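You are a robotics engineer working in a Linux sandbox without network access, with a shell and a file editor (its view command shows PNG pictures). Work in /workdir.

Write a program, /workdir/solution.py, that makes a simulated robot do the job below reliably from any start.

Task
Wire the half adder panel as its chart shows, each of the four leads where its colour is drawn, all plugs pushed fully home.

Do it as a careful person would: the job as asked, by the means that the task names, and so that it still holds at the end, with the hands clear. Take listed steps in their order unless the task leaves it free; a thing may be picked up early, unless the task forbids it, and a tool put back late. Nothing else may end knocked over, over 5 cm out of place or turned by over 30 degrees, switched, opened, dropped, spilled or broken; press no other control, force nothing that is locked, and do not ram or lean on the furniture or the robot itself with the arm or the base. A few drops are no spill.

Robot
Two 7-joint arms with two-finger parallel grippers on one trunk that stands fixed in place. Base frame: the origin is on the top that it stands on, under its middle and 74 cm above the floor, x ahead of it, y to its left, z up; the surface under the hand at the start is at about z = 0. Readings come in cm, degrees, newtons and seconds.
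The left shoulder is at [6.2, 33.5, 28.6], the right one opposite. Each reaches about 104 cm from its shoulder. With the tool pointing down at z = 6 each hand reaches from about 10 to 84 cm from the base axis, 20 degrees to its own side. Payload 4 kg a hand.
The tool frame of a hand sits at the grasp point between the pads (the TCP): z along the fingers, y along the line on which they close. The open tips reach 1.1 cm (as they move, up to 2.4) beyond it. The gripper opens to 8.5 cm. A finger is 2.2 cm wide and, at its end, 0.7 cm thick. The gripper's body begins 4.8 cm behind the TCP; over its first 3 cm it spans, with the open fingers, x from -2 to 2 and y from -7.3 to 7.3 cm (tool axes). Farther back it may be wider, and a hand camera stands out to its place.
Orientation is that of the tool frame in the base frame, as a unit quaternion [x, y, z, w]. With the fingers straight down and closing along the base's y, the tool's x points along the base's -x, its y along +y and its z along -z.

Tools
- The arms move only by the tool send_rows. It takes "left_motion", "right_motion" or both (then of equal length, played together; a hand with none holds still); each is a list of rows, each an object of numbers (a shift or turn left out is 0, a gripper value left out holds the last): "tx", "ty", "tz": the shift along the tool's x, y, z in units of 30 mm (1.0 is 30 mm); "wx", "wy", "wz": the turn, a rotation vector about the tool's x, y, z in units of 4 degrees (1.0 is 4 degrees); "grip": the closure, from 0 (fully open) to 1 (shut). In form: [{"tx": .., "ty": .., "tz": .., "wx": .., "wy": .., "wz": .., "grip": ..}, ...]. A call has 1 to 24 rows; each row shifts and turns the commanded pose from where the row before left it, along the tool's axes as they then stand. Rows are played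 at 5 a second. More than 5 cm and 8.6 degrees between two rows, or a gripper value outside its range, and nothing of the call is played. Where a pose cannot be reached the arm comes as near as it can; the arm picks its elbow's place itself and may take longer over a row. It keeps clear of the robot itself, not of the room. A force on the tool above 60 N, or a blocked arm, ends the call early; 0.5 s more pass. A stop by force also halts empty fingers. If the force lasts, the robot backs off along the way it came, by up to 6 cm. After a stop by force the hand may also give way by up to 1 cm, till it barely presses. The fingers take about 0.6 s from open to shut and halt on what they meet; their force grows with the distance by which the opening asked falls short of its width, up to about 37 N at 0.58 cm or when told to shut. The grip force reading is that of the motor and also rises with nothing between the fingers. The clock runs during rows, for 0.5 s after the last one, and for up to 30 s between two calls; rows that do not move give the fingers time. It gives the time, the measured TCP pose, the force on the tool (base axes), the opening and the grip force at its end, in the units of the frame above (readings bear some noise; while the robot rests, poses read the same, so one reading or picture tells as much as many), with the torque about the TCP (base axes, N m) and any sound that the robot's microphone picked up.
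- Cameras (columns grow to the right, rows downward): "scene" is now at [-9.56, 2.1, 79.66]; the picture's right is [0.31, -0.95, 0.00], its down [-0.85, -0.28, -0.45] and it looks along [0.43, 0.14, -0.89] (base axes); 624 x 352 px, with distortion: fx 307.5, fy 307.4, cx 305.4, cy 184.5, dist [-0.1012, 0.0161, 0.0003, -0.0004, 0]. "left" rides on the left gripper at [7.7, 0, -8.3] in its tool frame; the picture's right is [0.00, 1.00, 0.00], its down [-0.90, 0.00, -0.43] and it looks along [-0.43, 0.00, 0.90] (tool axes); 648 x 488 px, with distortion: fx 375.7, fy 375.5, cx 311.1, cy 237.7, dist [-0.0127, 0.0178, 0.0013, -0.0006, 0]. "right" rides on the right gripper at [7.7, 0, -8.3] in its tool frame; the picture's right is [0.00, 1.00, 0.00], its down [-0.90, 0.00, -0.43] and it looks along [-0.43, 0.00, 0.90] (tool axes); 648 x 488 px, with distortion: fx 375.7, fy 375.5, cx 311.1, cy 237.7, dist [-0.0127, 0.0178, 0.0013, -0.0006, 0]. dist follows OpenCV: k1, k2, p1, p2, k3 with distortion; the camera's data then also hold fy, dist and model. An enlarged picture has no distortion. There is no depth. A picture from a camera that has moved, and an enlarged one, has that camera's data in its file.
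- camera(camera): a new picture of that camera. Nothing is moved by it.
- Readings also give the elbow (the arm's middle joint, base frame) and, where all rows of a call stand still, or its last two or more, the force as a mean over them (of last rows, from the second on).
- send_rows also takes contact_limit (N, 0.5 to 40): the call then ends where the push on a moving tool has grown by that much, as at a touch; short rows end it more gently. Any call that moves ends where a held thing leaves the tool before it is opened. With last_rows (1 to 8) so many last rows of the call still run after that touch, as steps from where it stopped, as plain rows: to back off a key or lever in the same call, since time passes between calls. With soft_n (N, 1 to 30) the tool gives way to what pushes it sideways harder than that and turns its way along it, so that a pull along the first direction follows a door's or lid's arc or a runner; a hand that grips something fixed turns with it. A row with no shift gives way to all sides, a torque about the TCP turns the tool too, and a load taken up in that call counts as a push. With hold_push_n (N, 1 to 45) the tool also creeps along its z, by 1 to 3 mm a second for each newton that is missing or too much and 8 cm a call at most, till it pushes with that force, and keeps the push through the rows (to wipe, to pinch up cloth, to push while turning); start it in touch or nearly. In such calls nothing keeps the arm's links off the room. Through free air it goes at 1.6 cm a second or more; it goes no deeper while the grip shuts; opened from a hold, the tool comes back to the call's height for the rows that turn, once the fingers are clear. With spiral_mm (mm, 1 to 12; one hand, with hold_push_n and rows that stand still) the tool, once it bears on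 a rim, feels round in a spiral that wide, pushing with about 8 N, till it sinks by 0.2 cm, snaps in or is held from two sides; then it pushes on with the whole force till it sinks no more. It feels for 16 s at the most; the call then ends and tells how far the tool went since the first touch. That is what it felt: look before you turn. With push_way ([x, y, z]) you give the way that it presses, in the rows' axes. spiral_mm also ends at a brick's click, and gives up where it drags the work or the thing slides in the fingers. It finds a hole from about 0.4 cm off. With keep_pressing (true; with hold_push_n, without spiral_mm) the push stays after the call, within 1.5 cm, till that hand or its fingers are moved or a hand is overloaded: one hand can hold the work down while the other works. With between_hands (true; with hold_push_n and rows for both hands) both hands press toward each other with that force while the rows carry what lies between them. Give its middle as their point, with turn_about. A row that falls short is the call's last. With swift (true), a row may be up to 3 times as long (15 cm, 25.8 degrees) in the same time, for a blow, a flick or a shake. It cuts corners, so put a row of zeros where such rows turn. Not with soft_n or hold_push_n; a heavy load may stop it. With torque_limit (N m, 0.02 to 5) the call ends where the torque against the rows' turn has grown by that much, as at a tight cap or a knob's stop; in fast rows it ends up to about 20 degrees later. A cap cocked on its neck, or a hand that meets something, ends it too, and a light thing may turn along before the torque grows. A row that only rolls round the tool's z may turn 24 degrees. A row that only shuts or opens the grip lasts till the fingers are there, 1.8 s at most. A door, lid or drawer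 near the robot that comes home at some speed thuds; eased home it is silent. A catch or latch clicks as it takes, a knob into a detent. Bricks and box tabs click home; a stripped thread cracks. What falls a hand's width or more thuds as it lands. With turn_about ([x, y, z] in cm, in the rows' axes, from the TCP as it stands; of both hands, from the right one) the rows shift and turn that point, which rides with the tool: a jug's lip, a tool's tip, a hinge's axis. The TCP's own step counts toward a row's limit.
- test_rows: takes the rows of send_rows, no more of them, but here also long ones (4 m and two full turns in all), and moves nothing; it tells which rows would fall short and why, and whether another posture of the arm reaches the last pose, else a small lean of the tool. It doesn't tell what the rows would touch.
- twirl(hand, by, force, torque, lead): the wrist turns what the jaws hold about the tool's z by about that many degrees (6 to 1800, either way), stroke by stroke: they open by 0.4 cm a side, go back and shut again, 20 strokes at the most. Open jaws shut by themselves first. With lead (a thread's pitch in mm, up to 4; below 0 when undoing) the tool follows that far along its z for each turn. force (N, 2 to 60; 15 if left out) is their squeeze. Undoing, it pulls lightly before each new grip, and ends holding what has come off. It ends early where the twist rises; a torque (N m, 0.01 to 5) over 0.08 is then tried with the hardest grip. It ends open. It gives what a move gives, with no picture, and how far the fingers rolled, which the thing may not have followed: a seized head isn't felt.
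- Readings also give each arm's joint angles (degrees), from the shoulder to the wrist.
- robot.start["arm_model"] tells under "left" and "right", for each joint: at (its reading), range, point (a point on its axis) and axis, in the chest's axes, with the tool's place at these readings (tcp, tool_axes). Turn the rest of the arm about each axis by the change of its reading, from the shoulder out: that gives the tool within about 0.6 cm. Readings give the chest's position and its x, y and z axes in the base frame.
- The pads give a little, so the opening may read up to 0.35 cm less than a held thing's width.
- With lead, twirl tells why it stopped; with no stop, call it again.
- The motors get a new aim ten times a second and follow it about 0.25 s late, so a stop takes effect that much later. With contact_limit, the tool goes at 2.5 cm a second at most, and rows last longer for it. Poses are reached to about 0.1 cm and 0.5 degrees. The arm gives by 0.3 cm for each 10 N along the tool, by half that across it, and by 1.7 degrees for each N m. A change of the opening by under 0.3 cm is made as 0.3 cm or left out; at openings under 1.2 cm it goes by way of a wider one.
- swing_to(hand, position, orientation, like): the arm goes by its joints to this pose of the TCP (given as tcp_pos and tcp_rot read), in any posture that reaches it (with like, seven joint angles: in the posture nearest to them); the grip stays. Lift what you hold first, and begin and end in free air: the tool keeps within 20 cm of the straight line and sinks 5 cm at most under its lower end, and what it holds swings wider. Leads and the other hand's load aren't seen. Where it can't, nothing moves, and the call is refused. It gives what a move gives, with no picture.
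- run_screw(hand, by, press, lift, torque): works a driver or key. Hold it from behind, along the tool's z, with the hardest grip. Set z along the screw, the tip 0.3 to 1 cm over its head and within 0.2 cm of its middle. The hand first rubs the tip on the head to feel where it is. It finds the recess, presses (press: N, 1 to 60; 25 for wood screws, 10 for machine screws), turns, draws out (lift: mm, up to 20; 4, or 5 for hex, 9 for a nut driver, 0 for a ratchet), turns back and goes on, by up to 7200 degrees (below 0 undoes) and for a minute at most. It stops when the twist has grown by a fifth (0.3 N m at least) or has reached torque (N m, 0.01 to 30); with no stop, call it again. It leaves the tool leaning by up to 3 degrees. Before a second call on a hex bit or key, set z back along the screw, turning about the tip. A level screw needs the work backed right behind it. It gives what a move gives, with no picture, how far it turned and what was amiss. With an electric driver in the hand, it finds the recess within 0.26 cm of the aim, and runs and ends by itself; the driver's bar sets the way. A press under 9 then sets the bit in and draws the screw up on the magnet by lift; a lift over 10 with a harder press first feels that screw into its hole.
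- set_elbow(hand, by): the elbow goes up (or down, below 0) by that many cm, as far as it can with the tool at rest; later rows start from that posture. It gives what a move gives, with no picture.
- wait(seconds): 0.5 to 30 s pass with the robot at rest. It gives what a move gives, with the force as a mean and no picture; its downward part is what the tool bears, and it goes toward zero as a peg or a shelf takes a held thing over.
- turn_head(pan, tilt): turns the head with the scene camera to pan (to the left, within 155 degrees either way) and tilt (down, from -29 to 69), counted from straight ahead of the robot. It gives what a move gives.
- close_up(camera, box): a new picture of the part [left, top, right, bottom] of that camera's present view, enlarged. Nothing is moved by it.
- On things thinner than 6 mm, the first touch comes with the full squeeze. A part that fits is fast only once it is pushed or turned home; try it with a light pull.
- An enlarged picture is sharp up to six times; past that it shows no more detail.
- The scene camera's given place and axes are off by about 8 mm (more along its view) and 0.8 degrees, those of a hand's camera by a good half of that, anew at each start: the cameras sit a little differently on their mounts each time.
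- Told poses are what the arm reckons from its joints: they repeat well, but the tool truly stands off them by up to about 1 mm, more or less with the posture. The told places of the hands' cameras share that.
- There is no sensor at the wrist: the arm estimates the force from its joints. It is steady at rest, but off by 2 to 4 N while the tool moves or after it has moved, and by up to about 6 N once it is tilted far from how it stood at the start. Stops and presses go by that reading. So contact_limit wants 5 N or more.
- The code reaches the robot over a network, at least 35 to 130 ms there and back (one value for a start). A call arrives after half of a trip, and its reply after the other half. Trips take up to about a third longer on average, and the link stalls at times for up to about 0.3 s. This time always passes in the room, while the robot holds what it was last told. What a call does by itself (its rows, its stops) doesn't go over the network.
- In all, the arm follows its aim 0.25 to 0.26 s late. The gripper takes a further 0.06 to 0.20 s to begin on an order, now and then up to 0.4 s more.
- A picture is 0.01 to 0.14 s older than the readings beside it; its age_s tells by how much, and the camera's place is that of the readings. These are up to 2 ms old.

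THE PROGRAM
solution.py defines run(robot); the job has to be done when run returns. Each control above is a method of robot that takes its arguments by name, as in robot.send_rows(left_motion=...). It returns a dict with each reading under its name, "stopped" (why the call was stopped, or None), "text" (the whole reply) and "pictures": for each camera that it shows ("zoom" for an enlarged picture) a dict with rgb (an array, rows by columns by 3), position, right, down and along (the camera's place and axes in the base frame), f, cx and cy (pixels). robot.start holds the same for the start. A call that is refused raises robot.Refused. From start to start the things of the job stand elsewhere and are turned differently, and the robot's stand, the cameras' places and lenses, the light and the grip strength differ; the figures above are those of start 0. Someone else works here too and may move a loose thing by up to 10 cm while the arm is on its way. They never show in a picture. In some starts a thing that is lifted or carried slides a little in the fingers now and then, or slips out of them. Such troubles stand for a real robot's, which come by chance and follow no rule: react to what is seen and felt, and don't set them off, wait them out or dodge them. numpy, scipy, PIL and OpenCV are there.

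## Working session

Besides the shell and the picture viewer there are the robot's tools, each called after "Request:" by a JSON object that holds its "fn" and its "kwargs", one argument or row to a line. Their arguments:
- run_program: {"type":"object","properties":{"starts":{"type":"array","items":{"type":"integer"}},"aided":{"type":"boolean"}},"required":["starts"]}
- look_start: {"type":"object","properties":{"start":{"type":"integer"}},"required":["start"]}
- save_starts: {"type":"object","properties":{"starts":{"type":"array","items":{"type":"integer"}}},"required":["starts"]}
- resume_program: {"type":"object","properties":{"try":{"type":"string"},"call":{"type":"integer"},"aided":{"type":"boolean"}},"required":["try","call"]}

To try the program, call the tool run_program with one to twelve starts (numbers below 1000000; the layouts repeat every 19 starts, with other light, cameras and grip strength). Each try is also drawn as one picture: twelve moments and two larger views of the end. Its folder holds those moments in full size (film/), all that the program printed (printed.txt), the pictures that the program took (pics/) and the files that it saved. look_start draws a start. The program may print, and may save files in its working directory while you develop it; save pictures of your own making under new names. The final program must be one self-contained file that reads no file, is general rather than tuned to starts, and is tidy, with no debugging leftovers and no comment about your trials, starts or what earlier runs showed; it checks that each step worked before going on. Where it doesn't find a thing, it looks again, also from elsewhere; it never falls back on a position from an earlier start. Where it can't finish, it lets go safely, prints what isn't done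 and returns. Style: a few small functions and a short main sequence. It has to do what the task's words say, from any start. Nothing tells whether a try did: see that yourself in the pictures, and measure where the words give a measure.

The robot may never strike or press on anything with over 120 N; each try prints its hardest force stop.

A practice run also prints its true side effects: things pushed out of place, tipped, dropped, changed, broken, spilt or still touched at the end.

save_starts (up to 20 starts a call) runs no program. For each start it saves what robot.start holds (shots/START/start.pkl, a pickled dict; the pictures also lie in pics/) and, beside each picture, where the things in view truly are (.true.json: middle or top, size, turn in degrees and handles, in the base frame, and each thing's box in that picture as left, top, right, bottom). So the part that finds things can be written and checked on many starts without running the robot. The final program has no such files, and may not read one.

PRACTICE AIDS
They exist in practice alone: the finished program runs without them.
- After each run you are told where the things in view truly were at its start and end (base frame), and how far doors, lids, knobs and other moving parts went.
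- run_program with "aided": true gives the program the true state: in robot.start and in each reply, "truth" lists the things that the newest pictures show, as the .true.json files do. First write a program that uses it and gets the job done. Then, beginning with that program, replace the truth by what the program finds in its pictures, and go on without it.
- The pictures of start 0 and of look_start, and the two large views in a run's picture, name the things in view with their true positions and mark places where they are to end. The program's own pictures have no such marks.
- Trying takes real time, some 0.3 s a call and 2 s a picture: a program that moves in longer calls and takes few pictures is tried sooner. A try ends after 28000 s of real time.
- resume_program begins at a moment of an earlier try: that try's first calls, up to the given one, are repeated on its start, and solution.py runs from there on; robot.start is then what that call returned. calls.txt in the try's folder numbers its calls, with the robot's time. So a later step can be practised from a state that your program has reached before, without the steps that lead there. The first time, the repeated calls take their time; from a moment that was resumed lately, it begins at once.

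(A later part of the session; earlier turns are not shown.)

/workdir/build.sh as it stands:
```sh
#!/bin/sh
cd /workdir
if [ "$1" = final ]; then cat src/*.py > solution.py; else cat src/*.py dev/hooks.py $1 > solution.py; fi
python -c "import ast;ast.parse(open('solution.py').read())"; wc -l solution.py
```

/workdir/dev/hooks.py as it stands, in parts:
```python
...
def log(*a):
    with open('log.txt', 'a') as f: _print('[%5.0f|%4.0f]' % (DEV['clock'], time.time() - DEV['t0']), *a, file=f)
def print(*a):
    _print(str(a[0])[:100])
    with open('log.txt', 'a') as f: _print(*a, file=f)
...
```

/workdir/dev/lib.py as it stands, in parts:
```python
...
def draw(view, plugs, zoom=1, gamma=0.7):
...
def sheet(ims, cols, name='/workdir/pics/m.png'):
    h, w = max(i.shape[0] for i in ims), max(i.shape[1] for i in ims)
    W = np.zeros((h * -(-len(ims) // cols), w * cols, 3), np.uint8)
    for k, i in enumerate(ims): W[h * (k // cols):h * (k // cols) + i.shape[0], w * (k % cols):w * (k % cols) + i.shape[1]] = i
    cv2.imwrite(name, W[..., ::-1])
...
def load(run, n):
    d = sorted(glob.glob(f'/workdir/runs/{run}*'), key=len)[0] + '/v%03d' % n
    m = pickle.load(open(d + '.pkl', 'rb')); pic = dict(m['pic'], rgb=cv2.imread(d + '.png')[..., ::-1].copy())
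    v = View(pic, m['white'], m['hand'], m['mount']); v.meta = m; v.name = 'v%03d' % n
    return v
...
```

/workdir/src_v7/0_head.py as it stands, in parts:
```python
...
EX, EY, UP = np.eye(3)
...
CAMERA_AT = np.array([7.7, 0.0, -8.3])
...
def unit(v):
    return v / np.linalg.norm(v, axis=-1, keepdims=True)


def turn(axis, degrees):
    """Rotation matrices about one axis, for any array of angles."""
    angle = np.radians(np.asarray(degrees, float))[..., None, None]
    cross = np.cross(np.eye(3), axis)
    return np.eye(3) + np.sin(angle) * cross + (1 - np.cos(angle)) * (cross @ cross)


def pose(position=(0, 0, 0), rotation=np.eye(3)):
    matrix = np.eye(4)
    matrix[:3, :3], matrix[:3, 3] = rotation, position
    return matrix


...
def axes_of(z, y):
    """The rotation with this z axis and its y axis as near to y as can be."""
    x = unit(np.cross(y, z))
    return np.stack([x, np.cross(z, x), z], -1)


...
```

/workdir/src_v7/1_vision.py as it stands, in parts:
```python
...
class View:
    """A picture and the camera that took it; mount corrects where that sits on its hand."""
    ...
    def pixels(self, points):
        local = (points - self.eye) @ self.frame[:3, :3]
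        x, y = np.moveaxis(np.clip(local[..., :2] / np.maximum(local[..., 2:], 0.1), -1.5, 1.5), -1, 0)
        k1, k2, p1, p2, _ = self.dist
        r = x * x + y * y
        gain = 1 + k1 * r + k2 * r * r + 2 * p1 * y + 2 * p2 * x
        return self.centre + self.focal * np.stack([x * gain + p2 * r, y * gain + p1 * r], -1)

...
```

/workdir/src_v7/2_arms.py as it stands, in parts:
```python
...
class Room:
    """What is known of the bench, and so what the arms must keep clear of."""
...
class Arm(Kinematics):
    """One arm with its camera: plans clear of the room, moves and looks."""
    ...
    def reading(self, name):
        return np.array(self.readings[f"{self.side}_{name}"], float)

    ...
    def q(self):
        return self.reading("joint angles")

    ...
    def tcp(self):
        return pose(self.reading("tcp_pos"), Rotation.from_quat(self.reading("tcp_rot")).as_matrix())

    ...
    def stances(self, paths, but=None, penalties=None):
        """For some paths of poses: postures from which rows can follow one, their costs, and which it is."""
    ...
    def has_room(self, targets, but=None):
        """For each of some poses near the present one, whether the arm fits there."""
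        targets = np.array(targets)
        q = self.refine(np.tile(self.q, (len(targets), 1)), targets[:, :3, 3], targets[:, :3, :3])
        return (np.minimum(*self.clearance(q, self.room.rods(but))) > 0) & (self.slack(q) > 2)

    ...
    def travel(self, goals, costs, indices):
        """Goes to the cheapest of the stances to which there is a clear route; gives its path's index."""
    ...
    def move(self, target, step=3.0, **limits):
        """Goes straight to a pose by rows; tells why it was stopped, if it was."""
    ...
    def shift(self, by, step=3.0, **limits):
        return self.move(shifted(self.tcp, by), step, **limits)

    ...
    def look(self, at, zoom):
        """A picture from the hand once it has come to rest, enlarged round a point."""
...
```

```bash
cd /workdir; ls runs | tail -30; ls runs/034_start17 | head -30; grep -n "" runs/034_start17/log.txt | sed -n 1,10p; grep -n -i "pop\|stopp\|withdraw" runs/034_start17/log.txt | head -60
```

```text
023_start26
023_start29
023_start31
023_start32
023_start34
023_start37
025_start26
026_start26
027_start26
028_start26
029_start26
030_start26
031_start26
032_start26
033_start26
034_start17
034_start21
034_start23
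034_start26
034_start32
034_start37
034_start38
034_start39
034_start41
034_start43
034_start46
034_start47
035_start37
036_start46
037_start46
calls.txt
film
film.png
log.txt
pics
printed.txt
solution.py
v001.pkl
v001.png
v002.pkl
v002.png
v003.pkl
v003.png
v004.pkl
v004.png
v005.pkl
v005.png
v006.pkl
v006.png
v007.pkl
v007.png
v008.pkl
v008.png
v009.pkl
v009.png
v010.pkl
v010.png
v011.pkl
v011.png
v012.pkl
1:[    0|   4]  locate_panel -> [34.05 13.07  3.4 ]
2:[   10|  11]  travel left n 259 i 2 q [ -22.  -15.  -18.   68.   -7.   72. -119.] tcp [46. 29. 70.]
3:[   14|  13]  travel right n 574 i 2 q [-23. -13.   1.  68. -20.  74. 140.] tcp [ 46.  -39.7  69.9]
4:[   21|  24]  travel left n 384 i 18 q [  64.   34.    1.   93.   12.   77. -158.] tcp [28.1  3.5 16.6]
5:[   30|  35]  travel left n 406 i 14 q [ 29.   7.  -1. 122.  -4.  53. -58.] tcp [29.6 17.4 19.7]
6:[   48|  49]  travel left n 136 i 2 q [ 13.  39.  -3.  83. -17.  77. 141.] tcp [45.4 12.7 16.7]
7:[   51|  75]  fit_mount -> (array([-0.22,  0.23,  0.49]), array([-0.39,  0.07,  0.26]), array([32.4 , 12.99,  3.4 ]), np.float64(-0.04))
8:[   62|  88]  travel left n 259 i 11 q [-18. -15. -16.  68.  -4.  71. 149.] tcp [46. 29. 70.]
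9:[   65|  91]  travel right n 456 i 21 q [ 33.  32.   0.  98. -30.  60. 120.] tcp [34.9  2.  16.6]
10:[   72|  98]  travel right n 754 i 0 q [ 55.  30.  -0.  88.   3.  60. 138.] tcp [35.6  7.7 19.7]
39:[  194| 294]  withdrawn F [-0.8  0.   2.9]
57:[  255| 384]  withdrawn F [ 0.8 -2.2 -1.4]
76:[  316| 463]  withdrawn F [-2.2 -1.6 -0.1]
91:[  365| 523]  withdrawn F [-1.4 -0.7 -2. ]
121:[  476| 732]   STOP right send_rows stopped in row 2 (right hand): the force on the tool changed by as much as was asked; the commanded pose now lies on the row's line, as far along as t [ 70.5  52.1 -25.4  94.   79.4  72.5  40.2] [33.22 17.09 11.25]
122:[  480| 740]   STOP right send_rows stopped in row 2 (right hand): the force on the tool changed by as much as was asked; the commanded pose now lies on the row's line, as far along as t [ 71.5  52.4 -25.3  94.5  79.1  72.7  39.1] [32.32 16.99 10.81]
123:[  483| 746]  withdrawn F [ 17.    4.4 -27.7]
125:[  489| 760]   TEXT heard: pop, pop pop, pop
157:[  635| 995]  withdrawn F [-0.7 -0.5 -1. ]
172:[  712|1106]   STOP left swing_to stopped (left hand): the arm was blocked (upper arm on something outside); the commanded pose is now the measured one [  63.4   -7.1   32.8  135.6    2.3   62.  -152.1] [18.34 25.83 20.12]
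174:[  717|1117]   STOP left swing_to stopped (left hand): the arm was blocked (upper arm on something outside); the commanded pose is now the measured one [  61.9   -8.1   30.9  135.5    2.2   62.5 -147.5] [18.14 25.82 20.43]
176:[  721|1126]   STOP left swing_to stopped (left hand): the arm was blocked (upper arm on something outside); the commanded pose is now the measured one [  62.    -8.4   30.7  135.7    2.4   62.8 -146.1] [18.   25.91 20.51]
194:[  791|1253]  withdrawn F [-1.  -0.6 -2.2]
211:[  894|1427]   STOP left send_rows stopped in row 10 (left hand): the force on the tool changed by as much as was asked; the commanded pose now lies on the row's line, as far along as t [ 59.4  39.7  -2.7 114.5  30.5  59.1  19.6] [29.99 15.49  8.02]
223:[  931|1525]  withdrawn F [-0.3 -0.4 -1.3]
256:[ 1070|1747]  withdrawn F [-1.4 -1.  -0.4]
283:[ 1173|1911]  withdrawn F [-1.4  0.6 -0.9]
314:[ 1300|2169]  withdrawn F [-1.  -0.7 -1.8]
329:[ 1331|2205]  withdrawn F [-1.2 -0.9  0.8]
341:[ 1393|2278]  withdrawn F [0.2 0.5 0.1]
376:[ 1558|2479]  withdrawn F [-1.3  0.8  0.9]
410:[ 1678|2633]   STOP left send_rows stopped in row 10 (left hand): the force on the tool changed by as much as was asked; the commanded pose now lies on the row's line, as far along as t [  4.7  50.7   9.5  98.3 -32.9  74.5 -98.8] [38.16 20.12  6.44]
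412:[ 1684|2640]  withdrawn F [0.6 0.9 1.3]
463:[ 1973|2983]  withdrawn F [-0.7 -0.8 -0.4]
511:[ 2241|3317]  withdrawn F [-1.8  0.8 -1.1]
546:[ 2468|3573]  withdrawn F [-0.9  0.6 -0.1]
600:[ 2773|3943]  withdrawn F [0.2 2.4 2.5]
611:[ 2810|4001]  withdrawn F [-1.7  2.5  1.8]
674:[ 3143|4429]  withdrawn F [0.5 3.5 2.2]
733:[ 3465|4823]  withdrawn F [-0.1  2.8  2.1]
772:[ 3715|5096]  withdrawn F [0.6 2.8 1.5]
```

```bash
cd /workdir; sed -n 92,135p runs/034_start17/log.txt | cut -c1-260; grep -n -E "^ *[0-9]+" runs/034_start17/calls.txt | awk '$0 ~ /47[0-9]\.|48[0-9]\./' | cut -c1-200 | head -30
```

```text
[  365| 523] plug_in ======== red 0 cpu 55
[  372| 530]  travel right n 908 i 21 q [44.  9. -0. 93. -1. 77. 46.] tcp [32.4 -6.1 32.9]
[  379| 539]  find v057 red ['c=[16.53  5.85  0.6 ] yaw=-90.1 tilt=90.0']  TRUE [37.9, 8.8, 4.5] -149.0 0; [16.7, 5.8, 0.7] -89.0 90
[  385| 549]  travel right n 827 i 18 q [63. 14. -4. 85.  1. 79.  8.] tcp [23.   5.7 33.4]
[  391| 557]  fit ['v060', 'v061', 'v062'] [0.9  0.84 0.67] c=[16.68  5.87  0.81] yaw=-88.5 tilt=88.7 d [ 0.18  0.07 -0.2 ] [-0.9 -1.3]  TRUE [16.7, 5.8, 0.7] -89.0 90
[  391| 559]  plan_pick -> ('right', 'c=[16.64  5.83  0.61] yaw=-88.5 tilt=90.0')
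[  402| 568]  travel right n 73 i 1 q [ 48.  49.  -4.  77. -26.  83. 141.] tcp [23.  10.  13.8]
[  408| 574]  fit ['v063', 'v064'] [0.88 0.66] c=[16.69  5.9   0.76] yaw=-88.7 tilt=90.1 d [ 0.16  0.07 -0.06] [-0.2  0.1]  TRUE [16.7, 5.8, 0.7] -89.0 90
[  413| 585]  fit ['v063', 'v064', 'v065'] [0.87 0.67 0.25] c=[16.7   5.9   0.79] yaw=-88.3 tilt=90.0 d [ 0.18 -0.   -0.01] [ 0.4 -0. ]  TRUE [16.4, 5.8, 0.8] -73.0 82
[  413| 585]  fit ['v065'] [0.88] c=[16.41  5.86  0.61] yaw=-81.4 tilt=89.9 d [-0.   -0.17  0.27] [ 7.3 -0.1]  TRUE [16.4, 5.8, 0.8] -73.0 82
[  413| 585]  fit ['v065'] [0.88] c=[16.41  5.86  0.61] yaw=-81.3 tilt=89.9 d [-0.    0.3   0.25] [-7.6 -0.1]  TRUE [16.4, 5.8, 0.8] -73.0 82
[  413| 585]  fit ['v065'] [0.88] c=[16.41  5.87  0.61] yaw=-81.5 tilt=89.9 d [-0.   -0.62  0.17] [22.2 -0.1]  TRUE [16.4, 5.8, 0.8] -73.0 82
[  413| 585]  fit ['v065'] [0.88] c=[16.41  5.86  0.61] yaw=-81.2 tilt=89.9 d [-0.    0.74  0.12] [-22.5  -0.1]  TRUE [16.4, 5.8, 0.8] -73.0 82
[  413| 585]  fit ['v065'] [0.88] c=[16.41  5.87  0.61] yaw=-81.6 tilt=89.9 d [-0.   -1.03 -0.04] [37.1 -0.1]  TRUE [16.4, 5.8, 0.8] -73.0 82
[  417| 594]  grip 1.32 38.6 F [-2.4 -2.8  0.6] tcp [18.24  6.14  2.59]
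[  430| 621]  travel right n 372 i 12 q [ 67.  50. -27.  93.  80.  73.  45.] tcp [35.8 17.3 14.3]
[  431| 625]  held v066 c=[37.82 17.33 12.51] yaw=-80.3 tilt=1.7 pitch -1.7 d [ 0.06  0.08 -0.01]  TRUE [37.8, 17.2, 12.6] -58.0 1
[  436| 638]  sight_socket -> [37.82 17.29  3.38]
[  439| 645]  held v069 c=[37.94 17.32  6.28] yaw=-70.1 tilt=1.6 pitch -1.5 d [-0.01 -0.02 -0.01]  TRUE [37.9, 17.2, 6.3] -58.0 1
[  442| 651]  held v070 c=[37.94 17.3   6.28] yaw=-59.6 tilt=1.6 pitch -1.3 d [-0.01 -0.01 -0.01]  TRUE [37.9, 17.2, 6.3] -58.0 1
[  448| 667]  held v071 c=[37.94 17.34  5.45] yaw=-2.6 tilt=1.0 pitch -0.0 d [-0.02  0.    0.02]  TRUE [37.9, 17.2, 5.5] -58.0 1
[  450| 670]  entered True [ 0.12 -0.   -0.43] F [1.  0.3 5.1]
[  455| 683]   TEXT heard: snap snap
[  455| 683]  press 17 F [-0.8 -5.6 18.5] tcp [35.98 17.26  6.19]
[  461| 696]  press 26 F [-2.2 -7.6 27.7] tcp [36.03 17.27  6.14]
[  468| 714]  eased n 7 F [1.4 0.7 3.2] tcp [36.08 17.23  6.21]
[  470| 720] NOTE rise 0.01 (0.0) v072
[  470| 720]   tail -0.01
[  470| 720]  release c=[38.04 17.21  4.2 ] yaw=-28.9 tilt=1.2 F [0.4 2.7 1.8]
[  476| 732]   STOP right send_rows stopped in row 2 (right hand): the force on the tool changed by as much as was asked; the commanded pose now lies on the row's line, as far along as t [ 70.5  52.1 -25.4  94.   79.4  72.5  40.2] [33.22 17.09 11.25]
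[  480| 740]   STOP right send_rows stopped in row 2 (right hand): the force on the tool changed by as much as was asked; the commanded pose now lies on the row's line, as far along as t [ 71.5  52.4 -25.3  94.5  79.1  72.7  39.1] [32.32 16.99 10.81]
[  483| 746]  withdrawn F [ 17.    4.4 -27.7]
[  483| 746] plug_in ======== yellow 1 cpu 69
[  489| 760]   TEXT heard: pop, pop pop, pop
[  489| 760]  travel right n 908 i 21 q [41.  9. -4. 93. -1. 77. 45.] tcp [32.5 -6.2 32.9]
[  500| 786]  travel right n 1058 i 18 q [ 32.  -2.   6. 104.  -1.  77.  49.] tcp [ 32.5 -19.2  32.9]
[  512| 816]   swing off [ 49.69   2.77   0.09 107.74 -20.69  58.56  64.57] [ 41.2   3.1  -8.7 107.4 -20.2  58.6  64. ]
[  512| 816]  travel right n 756 i 8 q [ 41.   3.  -9. 107. -20.  59.  64.] tcp [23.4  2.  30.8]
[  518| 827]   TEXT heard: thud, thud thud, thud
[  519| 831]  find v079 yellow ['c=[21.1  25.05  0.6 ] yaw=-71.2 tilt=89.9']  TRUE [19.8, 28.8, 0.6] -70.0 90; [21.1, 25.0, 0.6] -70.0 90
[  524| 836]  travel right n 476 i 26 q [ 54.  21.   2.  84. -20.  64.  59.] tcp [30.4 14.2 31.4]
[  530| 844]  fit ['v082', 'v083', 'v084'] [0.88 0.89 0.85] c=[19.81 28.87  0.54] yaw=-70.6 tilt=89.5 d [-0.07  0.07  0.11] [-3.  -0.5]  TRUE [19.8, 28.8, 0.6] -70.0 90
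[  530| 844]  fit ['v082', 'v083', 'v084'] [0.89 0.9  0.86] c=[21.15 25.08  0.63] yaw=-70.5 tilt=89.7 d [ 0.02 -0.09  0.16] [ 1.3 -0.4]  TRUE [21.1, 25.0, 0.6] -70.0 90
[  530| 847]  plan_pick -> ('left', 'c=[21.15 25.08  0.61] yaw=-70.5 tilt=90.0')
289:289 471.4 s send_rows
290:290 473.5 s send_rows
291:291 475.7 s send_rows
292:292 476.6 s send_rows
293:293 477.8 s send_rows
294:294 479.5 s send_rows
295:295 480.6 s send_rows
296:296 482.8 s send_rows
297:297 489.0 s swing_to
857:857 1473.0 s swing_to
858:858 1474.0 s wait
859:859 1474.1 s close_up
860:860 1475.5 s send_rows
861:861 1476.6 s wait
862:862 1476.6 s close_up
863:863 1478.0 s send_rows
864:864 1479.1 s wait
865:865 1479.2 s close_up
1475:1475 2471.5 s swing_to
1476:1476 2472.6 s wait
1477:1477 2472.6 s camera
1478:1478 2474.0 s send_rows
1479:1479 2475.1 s wait
1480:1480 2475.1 s camera
1481:1481 2476.5 s send_rows
1482:1482 2477.6 s wait
1483:1483 2477.7 s camera
1484:1484 2482.7 s swing_to
1485:1485 2483.7 s wait
1486:1486 2483.8 s camera
```

```bash
cd /workdir; cat dev/mont.py; python - <<'E'
exec(open('dev/lib.py').read())
ims=[draw(load('034_start17',n),[]) for n in (57,63,66,67,68,72)]
sheet(ims,3)
E
```

```text
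import sys
from PIL import Image, ImageDraw
out, cols = sys.argv[1], int(sys.argv[2])
scale = 1.0
files = sys.argv[3:]
if files[0].replace('.','').isdigit(): scale = float(files.pop(0))
ims = [Image.open(f).convert('RGB') for f in files]
ims = [i.resize((int(i.width*scale), int(i.height*scale)), Image.LANCZOS) for i in ims]
w, h = max(i.width for i in ims), max(i.height for i in ims)
W = Image.new('RGB', (w * cols, h * -(-len(ims) // cols)))
for k, i in enumerate(ims):
    ImageDraw.Draw(i).text((3, 3), files[k].split('/')[-1], fill=(255, 0, 255))
    W.paste(i, (w * (k % cols), h * (k // cols)))
W.save(out)
```

View /workdir/pics/m.png

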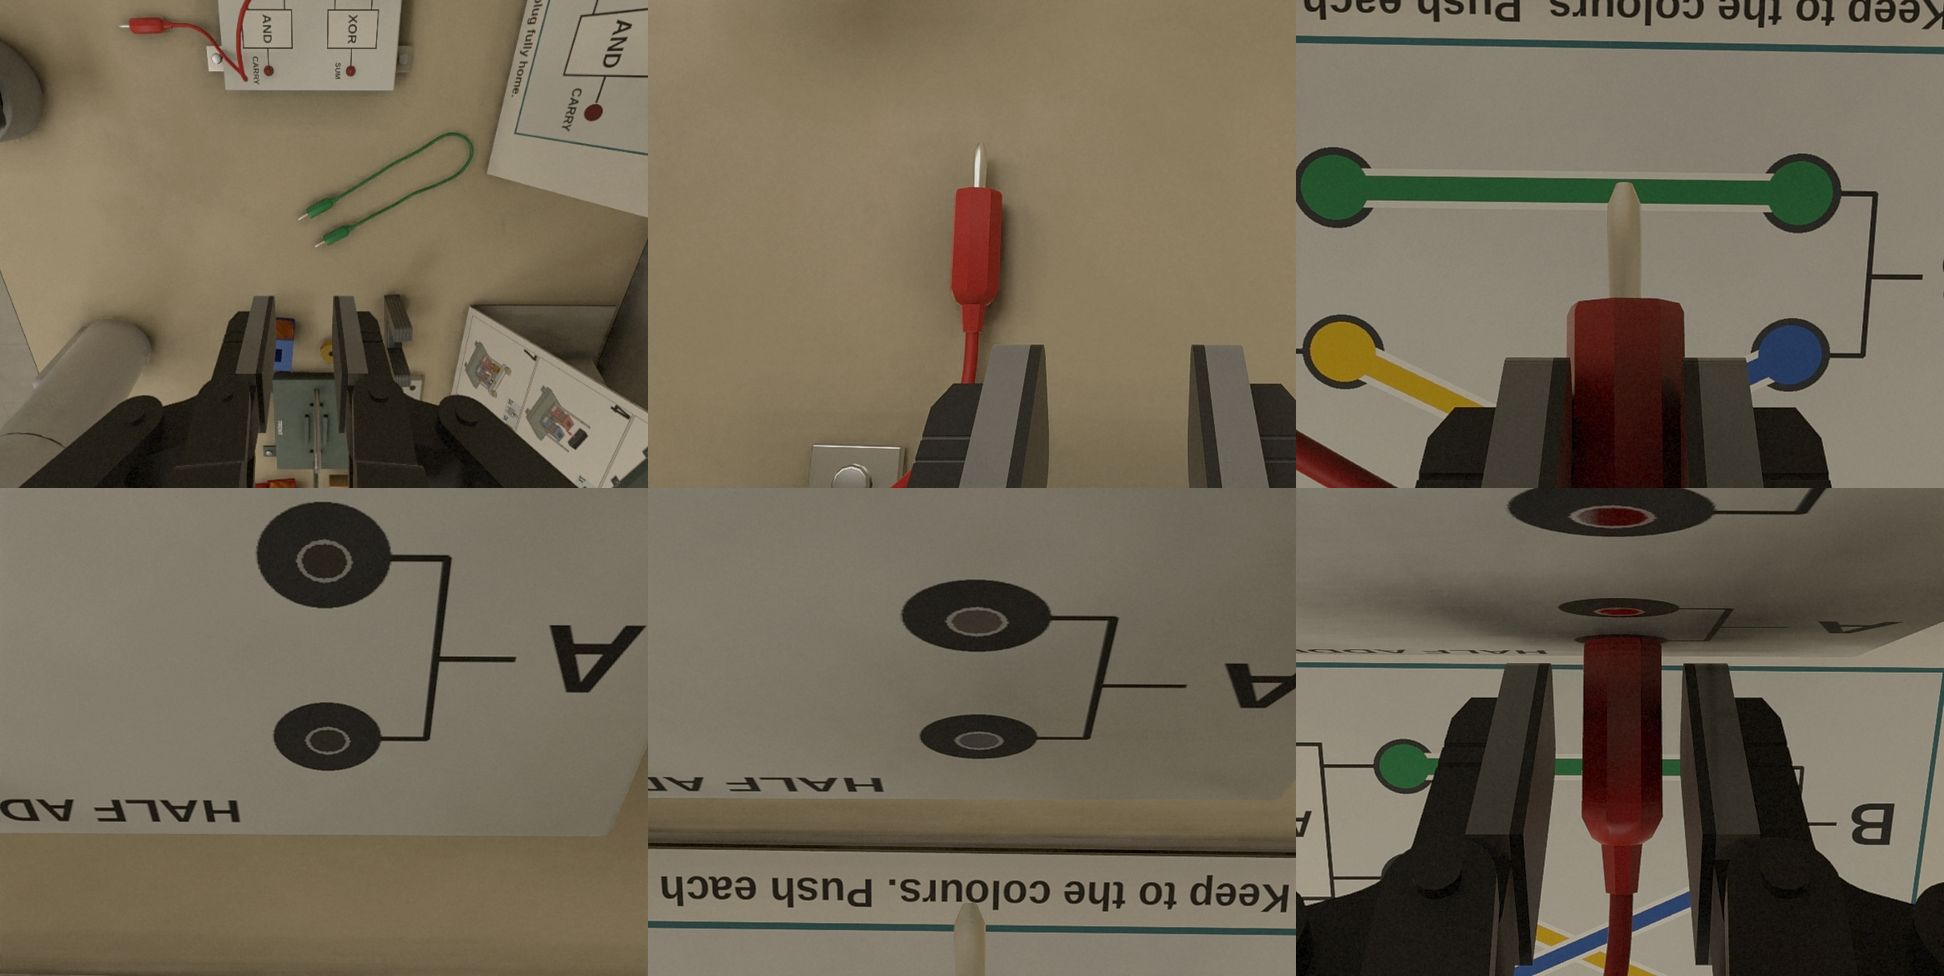

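```bash
cd /workdir; ls runs/034_start17/film runs/034_start17/pics | head -40; cat dev/x_swing2.py; sed -n 285,298p runs/034_start17/calls.txt; grep -h "withdrawn F" runs/03[4]*/log.txt | awk '{print}' | python -c "
import sys,re,numpy as np
F=[np.array(re.findall(r'-?[0-9.]+',l.split('F')[1]),float) for l in sys.stdin]
n=np.sort([np.linalg.norm(f) for f in F]); print(len(n), n[-12:].round(1), np.median(n))"; for d in runs/0[12]*_start* runs/034*; do [ -f $d/log.txt ] && grep -A3 " release" $d/log.txt | grep STOP | cut -c1-40 | sed "s|^|$d |"; done | tail -40
```

```text
runs/034_start17/film:
00_0s.png
01_72s.png
02_168s.png
03_416s.png
04_717s.png
05_981s.png
06_1358s.png
07_1862s.png
08_2438s.png
09_3004s.png
10_3514s.png
11_4016s.png

runs/034_start17/pics:
000_left.json
000_left.png
000_right.json
000_right.png
000_scene.json
000_scene.png
001_scene.json
001_scene.png
009_scene.json
009_scene.png
014_zoom.json
014_zoom.png
018_zoom.json
018_zoom.png
022_zoom.json
022_zoom.png
025_zoom.json
025_zoom.png
031_zoom.json
031_zoom.png
034_zoom.json
034_zoom.png
041_zoom.json
041_zoom.png
044_zoom.json

def run(robot):
    arms, a, room = restore(robot, '034_start46', 100) if False else (None, None, None)
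    import types
    start = pickle.load(open('/workdir/shots/8/start.pkl', 'rb'))
    readings = dict(start); room = Room(); fake = types.SimpleNamespace(start=start)
    a = Arm(fake, 'left', readings, room); a.robot = robot
    readings.update(robot.start); readings.update(robot.wait(seconds=0.5))
    def go(q):
        q = np.array(q, float); t = a.readings['clock']; q0 = a.q
        points, tool, _ = a.forward(q)
        try:
            r = a.call("swing_to", hand=a.side, position=points[7].tolist(), like=q.tolist(), orientation=Rotation.from_matrix(tool).as_quat().tolist())
            log('from', q0.round(), 'to', q.round(), 'got', a.q.round(), 'dt %.1f' % (a.readings['clock'] - t), 'direct %.1f' % (0.75 + 0.05 * np.abs(q - q0).max()), a.reading('contact_force'))
        except Setback as e: log('from', q0.round(), 'to', q.round(), 'refused')
    log(a.q, a.tcp, a.reading('contact_force'), a.reading('gripper_width'))
    G = np.array([45.74, 0.42, 0.14, 118.33, -11.34, 104.76, -14.11])
    for q in np.linspace(a.q, G, 6)[1:]: go(q)
285 467.8 s send_rows
286 468.7 s send_rows
287 469.8 s wait
288 469.9 s close_up
289 471.4 s send_rows
290 473.5 s send_rows
291 475.7 s send_rows
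292 476.6 s send_rows
293 477.8 s send_rows
294 479.5 s send_rows
295 480.6 s send_rows
296 482.8 s send_rows
297 489.0 s swing_to
298 490.0 s wait
136 [ 3.4  3.5  3.5  3.5  3.7  3.8  3.8  4.   4.1  4.2  4.5 32.8] 1.9773703765677415
runs/023_start26 [  473| 732]   STOP right swing_to stopp
runs/034_start17 [  476| 732]   STOP right send_rows stop
runs/034_start17 [  480| 740]   STOP right send_rows stop
```

```bash
cd /workdir; cat > dev/x_snag.py <<'E'

def run(robot):
    import types
    start = pickle.load(open('/workdir/shots/17/start.pkl', 'rb'))
    readings = dict(start); room = Room(); fake = types.SimpleNamespace(start=start)
    arms = [Arm(fake, side, readings, room) for side in ('left', 'right')]
    arms[0].other, arms[1].other = arms[1], arms[0]
    for a in arms: a.robot = robot
    readings.update(robot.start); readings.update(robot.wait(seconds=0.5))
    a = arms[1]
    log(a.tcp, a.reading('contact_force'), a.reading('moment'), a.reading('gripper_width'))
    p = robot.camera(camera='scene')['pictures']['scene']; v = View(p)
    m = v.pixels(a.tcp[:3, 3]); log(m)
    robot.close_up(camera='scene', box=[int(m[0]-80), int(m[1]-45), int(m[0]+80), int(m[1]+45)])
    robot.camera(camera='right'); robot.camera(camera='left')
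    l = arms[0]; room.panel = pose([32.4, 12.99, 3.4])
    at = a.tcp[:3, 3] - 5 * a.tcp[:3, 2]
    l.parked = False; a.parked = True
    for eye in ([35, 38, 25], [45, 30, 35], [25, 38, 15]):
        paths = []
        for roll in range(0, 360, 30):
            z = unit(at - eye); R = axes_of(z, np.cross(z, UP)) @ turn(UP, roll) @ turn(EY, 11.5)
            paths.append([pose(np.array(eye) - R @ CAMERA_AT, R)])
        try:
            l.travel(*l.stances(paths)); l.look(at, 1.5)
        except Setback as e: log(e)
E
ls shots | tr '\n' ' '; ./build.sh dev/x_snag.py
```

```text
0 1 10 11 12 13 14 15 16 17 18 19 2 20 21 23 25 26 29 3 31 32 34 37 4 5 6 7 8 9 1569 solution.py
```

Request:
{"fn": "resume_program", "kwargs": {
  "try": "034_start17",
  "call": 291,
  "aided": true
}}

```text
start 17: the program ran to its end; ended at 491 s after 9 calls; force stops 0; side effects: ha red lead is still touched; picture: runs/038_start17/film.png
truly, at the start (base frame, cm): red patch lead middle [25.7, 8.2, 4.6]; red banana plug middle [16.4, 8.3, 0.6], turned -80.0 degrees; red banana plug middle [17.1, 4.4, 0.6], turned -80.0 degrees; yellow patch lead middle [30.5, 30.5, 0.3]; yellow banana plug middle [19.8, 28.8, 0.6], turned -70.0 degrees; yellow banana plug middle [21.1, 25.0, 0.6], turned -70.0 degrees; blue patch lead middle [25.8, 36.0, 0.3]; blue banana plug middle [15.0, 36.8, 0.6], turned -84.0 degrees; blue banana plug middle [15.4, 32.8, 0.6], turned -84.0 degrees; green patch lead middle [43.6, -9.0, 0.3]; green banana plug middle [33.3, -12.7, 0.6], turned -60.0 degrees; green banana plug middle [35.3, -16.2, 0.6], turned -60.0 degrees; half adder chart middle [62.5, 12.2, 13.3], turned -92.0 degrees; iron core middle [43.5, -29.0, 3.5], turned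 -85.0 degrees; thumb nut middle [35.5, -33.0, 0.8], turned 90.0 degrees; blue coil middle [27.0, -30.4, 2.3], turned -95.0 degrees
truly, at the end (base frame, cm): red patch lead middle [33.3, 14.4, 13.1]; red banana plug middle [37.9, 8.8, 4.5], turned -149.0 degrees; red banana plug middle [37.7, 17.2, 4.6], turned -51.0 degrees; yellow patch lead middle [30.5, 30.5, 0.3]; yellow banana plug middle [21.1, 25.0, 0.6], turned -70.0 degrees; blue patch lead middle [25.8, 36.0, 0.3]; blue banana plug middle [15.0, 36.8, 0.6], turned -84.0 degrees; blue banana plug middle [15.4, 32.8, 0.6], turned -84.0 degrees; green patch lead middle [43.6, -9.0, 0.3]; green banana plug middle [33.3, -12.7, 0.6], turned -60.0 degrees; green banana plug middle [35.3, -16.2, 0.6], turned -60.0 degrees; half adder chart middle [62.5, 12.2, 13.3], turned -92.0 degrees
```

```bash
cd /workdir; cat runs/038_start17/log.txt | cut -c1-200; ls runs/038_start17 runs/038_start17/pics; python dev/mont.py pics/m.png 3 runs/038_start17/pics/*zoom.png runs/038_start17/pics/*[1-9]*_right.png runs/038_start17/pics/*[1-9]*_scene.png
```

```text
[    0| 600] [[-0.64 -0.    0.77 33.11]
 [-0.    1.   -0.   17.13]
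 [-0.77 -0.   -0.64 11.21]
 [ 0.    0.    0.    1.  ]] [ 2.1  1.4 -4.6] [ 0.03  0.11 -0.13] 2.05
[    0| 601] [295.41 144.53]
[    0| 603] the left arm has no clear way
[  490| 630]  travel left n 23 i 5 q [  5.  26.   2.  81. -19. 103. -69.] tcp [38.8 21.1 31.7]
[  491| 632] the left arm has no clear way
runs/038_start17:
calls.txt
film
film.png
log.txt
pics
printed.txt
solution.py
v001.pkl
v001.png

runs/038_start17/pics:
334_scene.json
334_scene.png
335_zoom.json
335_zoom.png
336_right.json
336_right.png
337_left.json
337_left.png
341_zoom.json
341_zoom.png
```

View /workdir/pics/m.png

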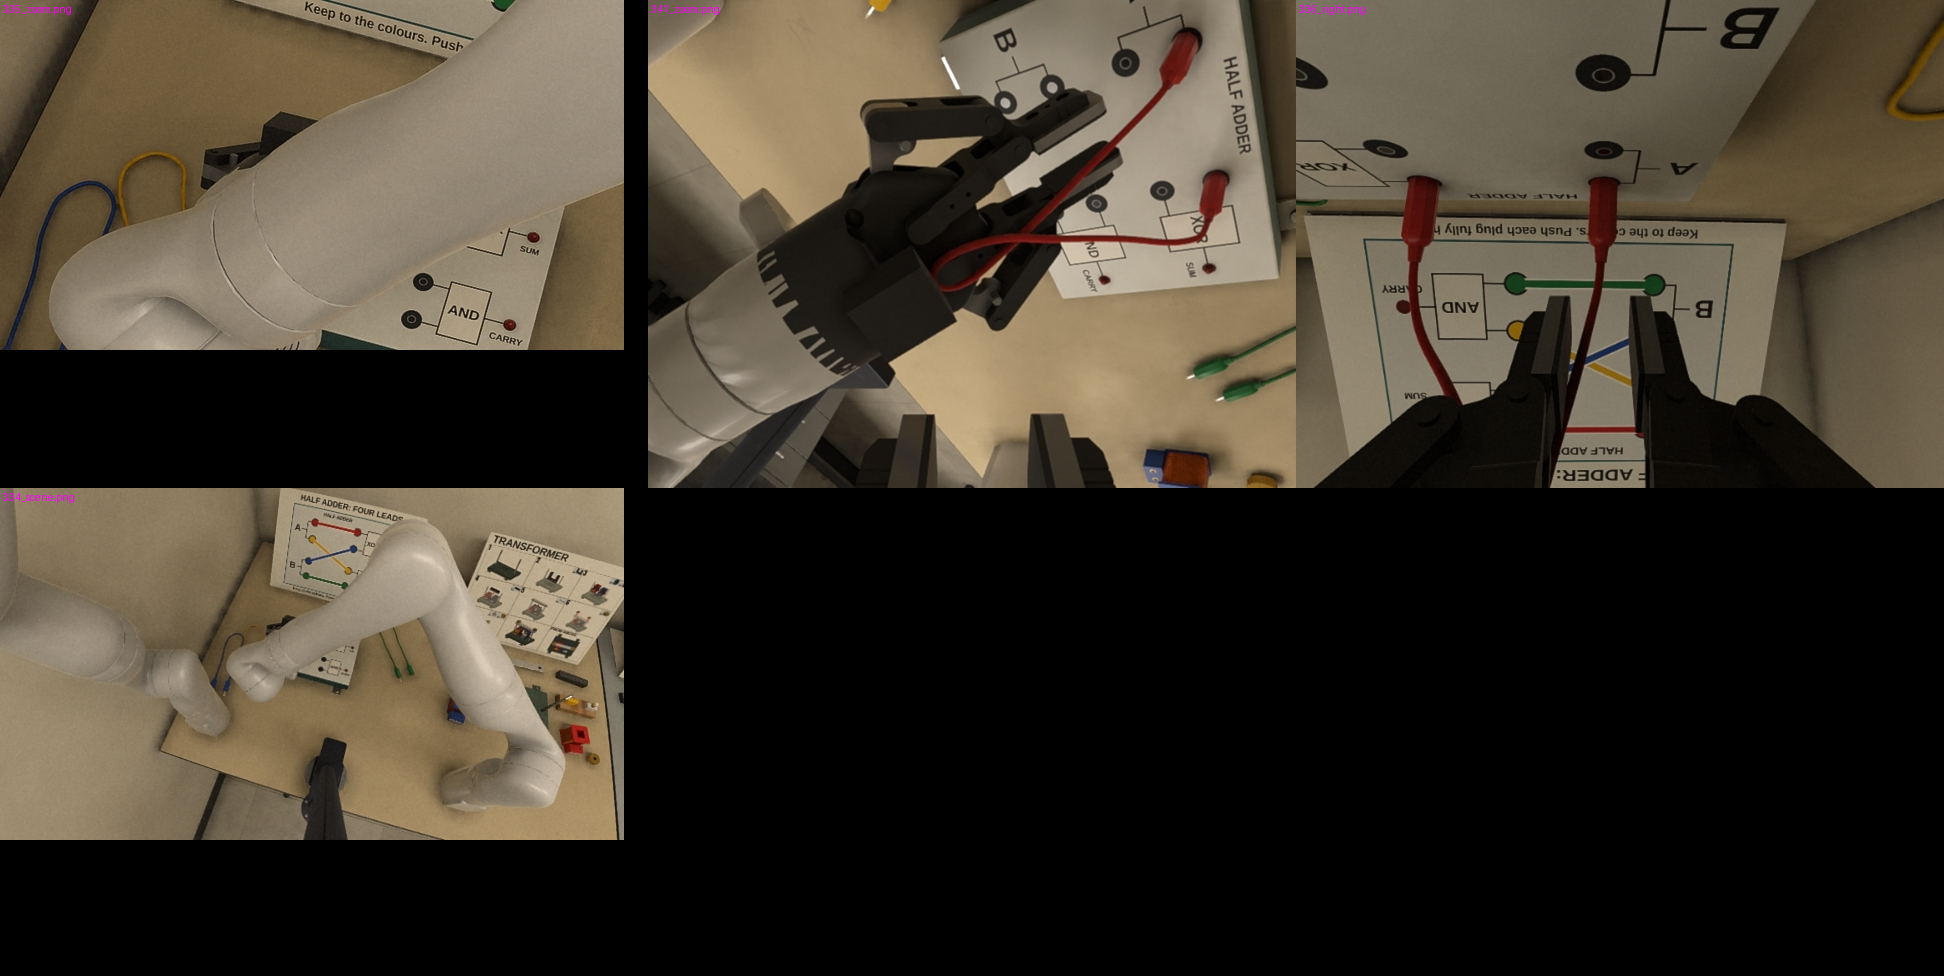

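View /workdir/runs/038_start17/film.png

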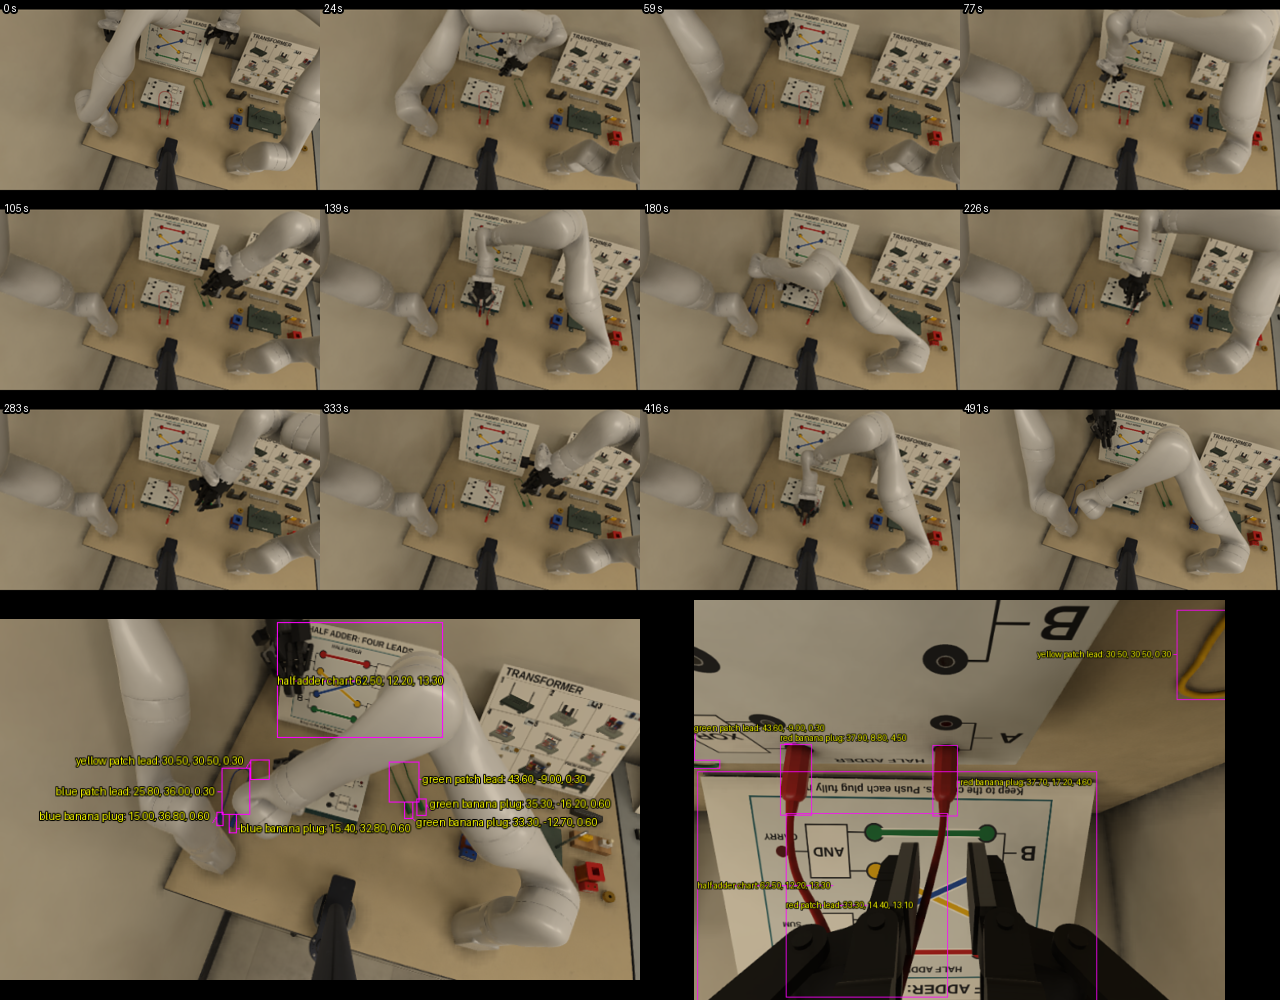

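```bash
cd /workdir; python - <<'E'
import cv2,numpy as np
im=cv2.imread('runs/038_start17/pics/341_zoom.png')[60:360,180:560]
im=(255*(im/255)**0.5).astype(np.uint8)
cv2.imwrite('pics/m.png',cv2.resize(im,None,fx=3.5,fy=3.5,interpolation=cv2.INTER_CUBIC))
E
```

```text
(no output)
```

View /workdir/pics/m.png

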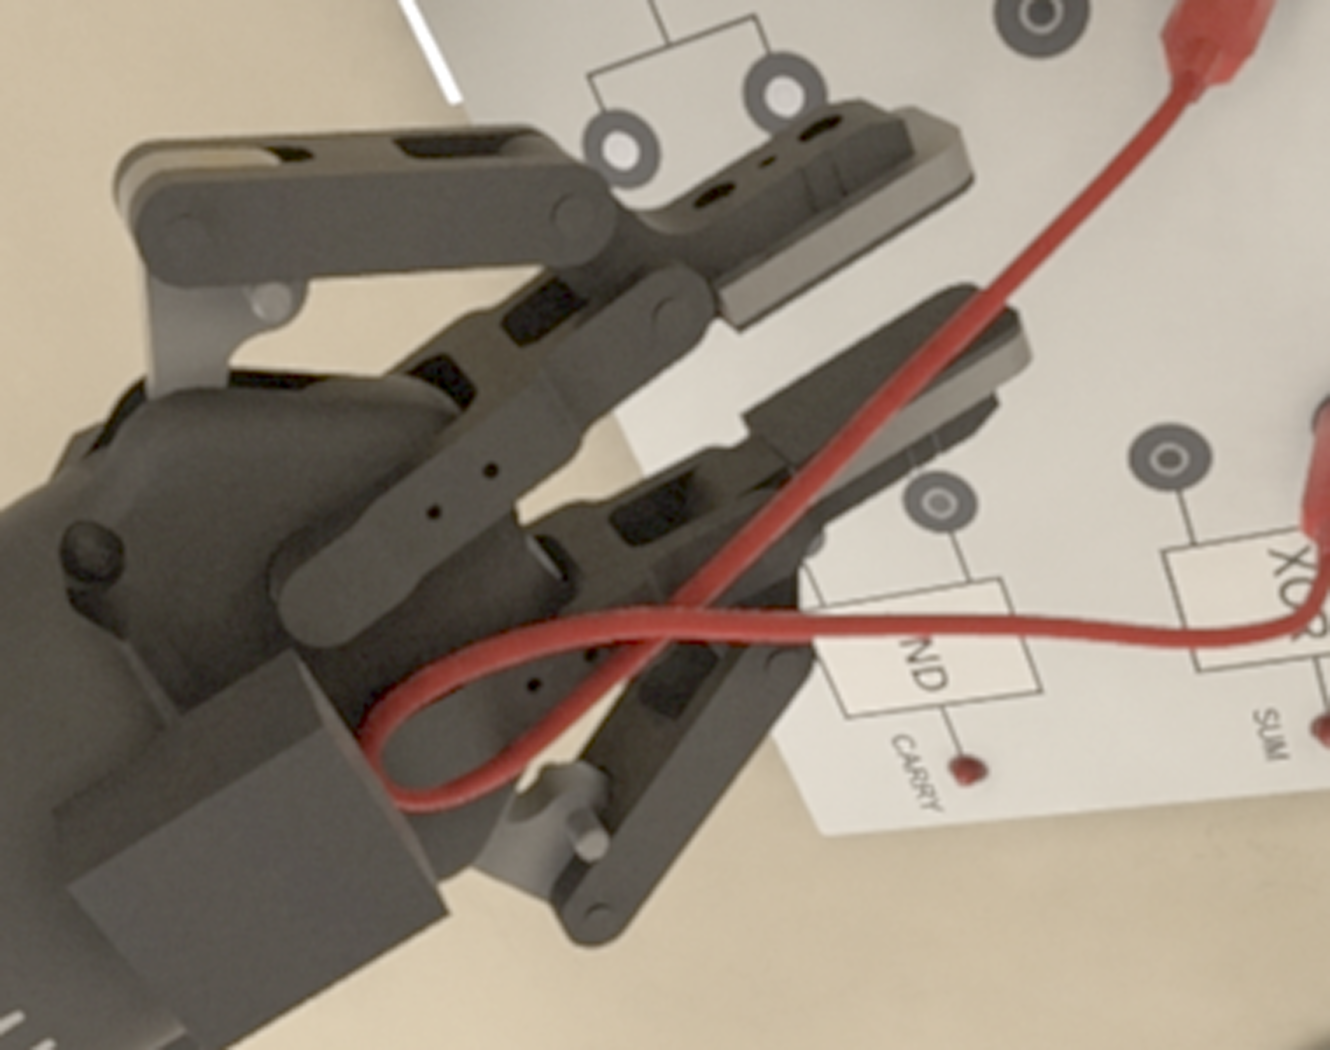

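```bash
cd /workdir; cat > dev/x_snag2.py <<'E'

def run(robot):
    import types
    start = pickle.load(open('/workdir/shots/17/start.pkl', 'rb'))
    readings = dict(start); room = Room(); fake = types.SimpleNamespace(start=start)
    arms = [Arm(fake, side, readings, room) for side in ('left', 'right')]
    arms[0].other, arms[1].other = arms[1], arms[0]
    for a in arms: a.robot = robot
    readings.update(robot.start); readings.update(robot.wait(seconds=0.5))
    a = arms[1]; room.panel = pose([32.4, 12.99, 3.4]); room.chart = pose([26, 0, 0])
    def st(s): log(s, a.tcp[:3, 3], a.q.round(), 'F', a.reading('contact_force'), a.reading('moment'))
    st('start')
    a.shift(-2 * UP); st('slack')
    up = pose(a.tcp[:3, 3] + 1 * UP, axes_of(-UP, a.tcp[:3, 1]))
    log(a.has_room([up]))
    a.move(up, contact_limit=8); st('upright'); a.look(a.tcp[:3, 3], 1)
    for k in range(5):
        s = a.shift(np.array([-2, 0, 2.]), contact_limit=8); st('back'); a.look(a.tcp[:3, 3], 1)
        if s: break
    robot.camera(camera='scene')
E
./build.sh dev/x_snag2.py
```

```text
1563 solution.py
```

Request:
{"fn": "resume_program", "kwargs": {
  "try": "034_start17",
  "call": 291,
  "aided": true
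}}

```text
start 17: the program ran to its end; ended at 496 s after 21 calls; force stops 0; side effects: none; picture: runs/039_start17/film.png
truly, at the start (base frame, cm): red patch lead middle [25.7, 8.2, 4.6]; red banana plug middle [16.4, 8.3, 0.6], turned -80.0 degrees; red banana plug middle [17.1, 4.4, 0.6], turned -80.0 degrees; yellow patch lead middle [30.5, 30.5, 0.3]; yellow banana plug middle [19.8, 28.8, 0.6], turned -70.0 degrees; yellow banana plug middle [21.1, 25.0, 0.6], turned -70.0 degrees; blue patch lead middle [25.8, 36.0, 0.3]; blue banana plug middle [15.0, 36.8, 0.6], turned -84.0 degrees; blue banana plug middle [15.4, 32.8, 0.6], turned -84.0 degrees; green patch lead middle [43.6, -9.0, 0.3]; green banana plug middle [33.3, -12.7, 0.6], turned -60.0 degrees; green banana plug middle [35.3, -16.2, 0.6], turned -60.0 degrees; half adder chart middle [62.5, 12.2, 13.3], turned -92.0 degrees; iron core middle [43.5, -29.0, 3.5], turned -85.0 degrees; thumb nut middle [35.5, -33.0, 0.8], turned 90.0 degrees; blue coil middle [27.0, -30.4, 2.3], turned -95.0 degrees
truly, at the end (base frame, cm): red patch lead middle [33.0, 14.1, 10.3]; red banana plug middle [37.9, 8.8, 4.5], turned -149.0 degrees; red banana plug middle [37.9, 17.2, 4.6], turned -52.0 degrees; yellow patch lead middle [30.5, 30.5, 0.3]; yellow banana plug middle [19.8, 28.8, 0.6], turned -70.0 degrees; yellow banana plug middle [21.1, 25.0, 0.6], turned -70.0 degrees; blue patch lead middle [25.8, 36.0, 0.3]; blue banana plug middle [15.0, 36.8, 0.6], turned -84.0 degrees; blue banana plug middle [15.4, 32.8, 0.6], turned -84.0 degrees; green patch lead middle [43.6, -9.0, 0.3]; green banana plug middle [33.3, -12.7, 0.6], turned -60.0 degrees; green banana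 plug middle [35.3, -16.2, 0.6], turned -60.0 degrees; half adder chart middle [62.5, 12.2, 13.3], turned -92.0 degrees
```

```bash
cd /workdir; d=$(ls -d runs/* | tail -1); cat $d/log.txt | cut -c1-200;  python dev/mont.py pics/m.png 3 $d/v*.png
```

```text
[    0|   5] start [33.11 17.12 11.21] [ 71.  52. -25.  94.  79.  72.  40.] F [ 1.9  1.3 -4.8] [ 0.07  0.03 -0.11]
[  478|   7] slack [32.99 17.19  9.39] [ 71.  54. -25.  94.  80.  72.  38.] F [0.6 1.2 1.6] [-0.02  0.4  -0.25]
[  478|   7] [ True]
[  480|  11] upright [32.99 17.17 10.36] [ 38.  56. -50.  75.  43.  68.  89.] F [0.7 1.1 1.3] [-0.08  0.18 -0.12]
[  483|  17] back [30.97 17.17 12.36] [ 39.  54. -51.  76.  42.  69.  88.] F [ 1.   2.  -1.1] [-0.22  0.31 -0.16]
[  486|  23] back [28.93 17.2  14.44] [ 40.  51. -52.  77.  41.  71.  86.] F [-0.3  0.5 -1.4] [-0.14  0.13 -0.04]
[  488|  30] back [26.97 17.2  16.36] [ 41.  50. -54.  77.  40.  73.  84.] F [-0.3  0.   1.2] [-0.01  0.03 -0.15]
[  491|  35] back [25.04 17.18 18.37] [ 42.  48. -54.  77.  39.  74.  83.] F [ 1.5 -0.5  1.4] [ 0.11  0.31 -0.18]
[  494|  37] back [23.   17.14 20.38] [ 44.  46. -55.  77.  37.  76.  81.] F [ 0.3 -0.5  0.9] [ 0.11  0.08 -0.02]
```

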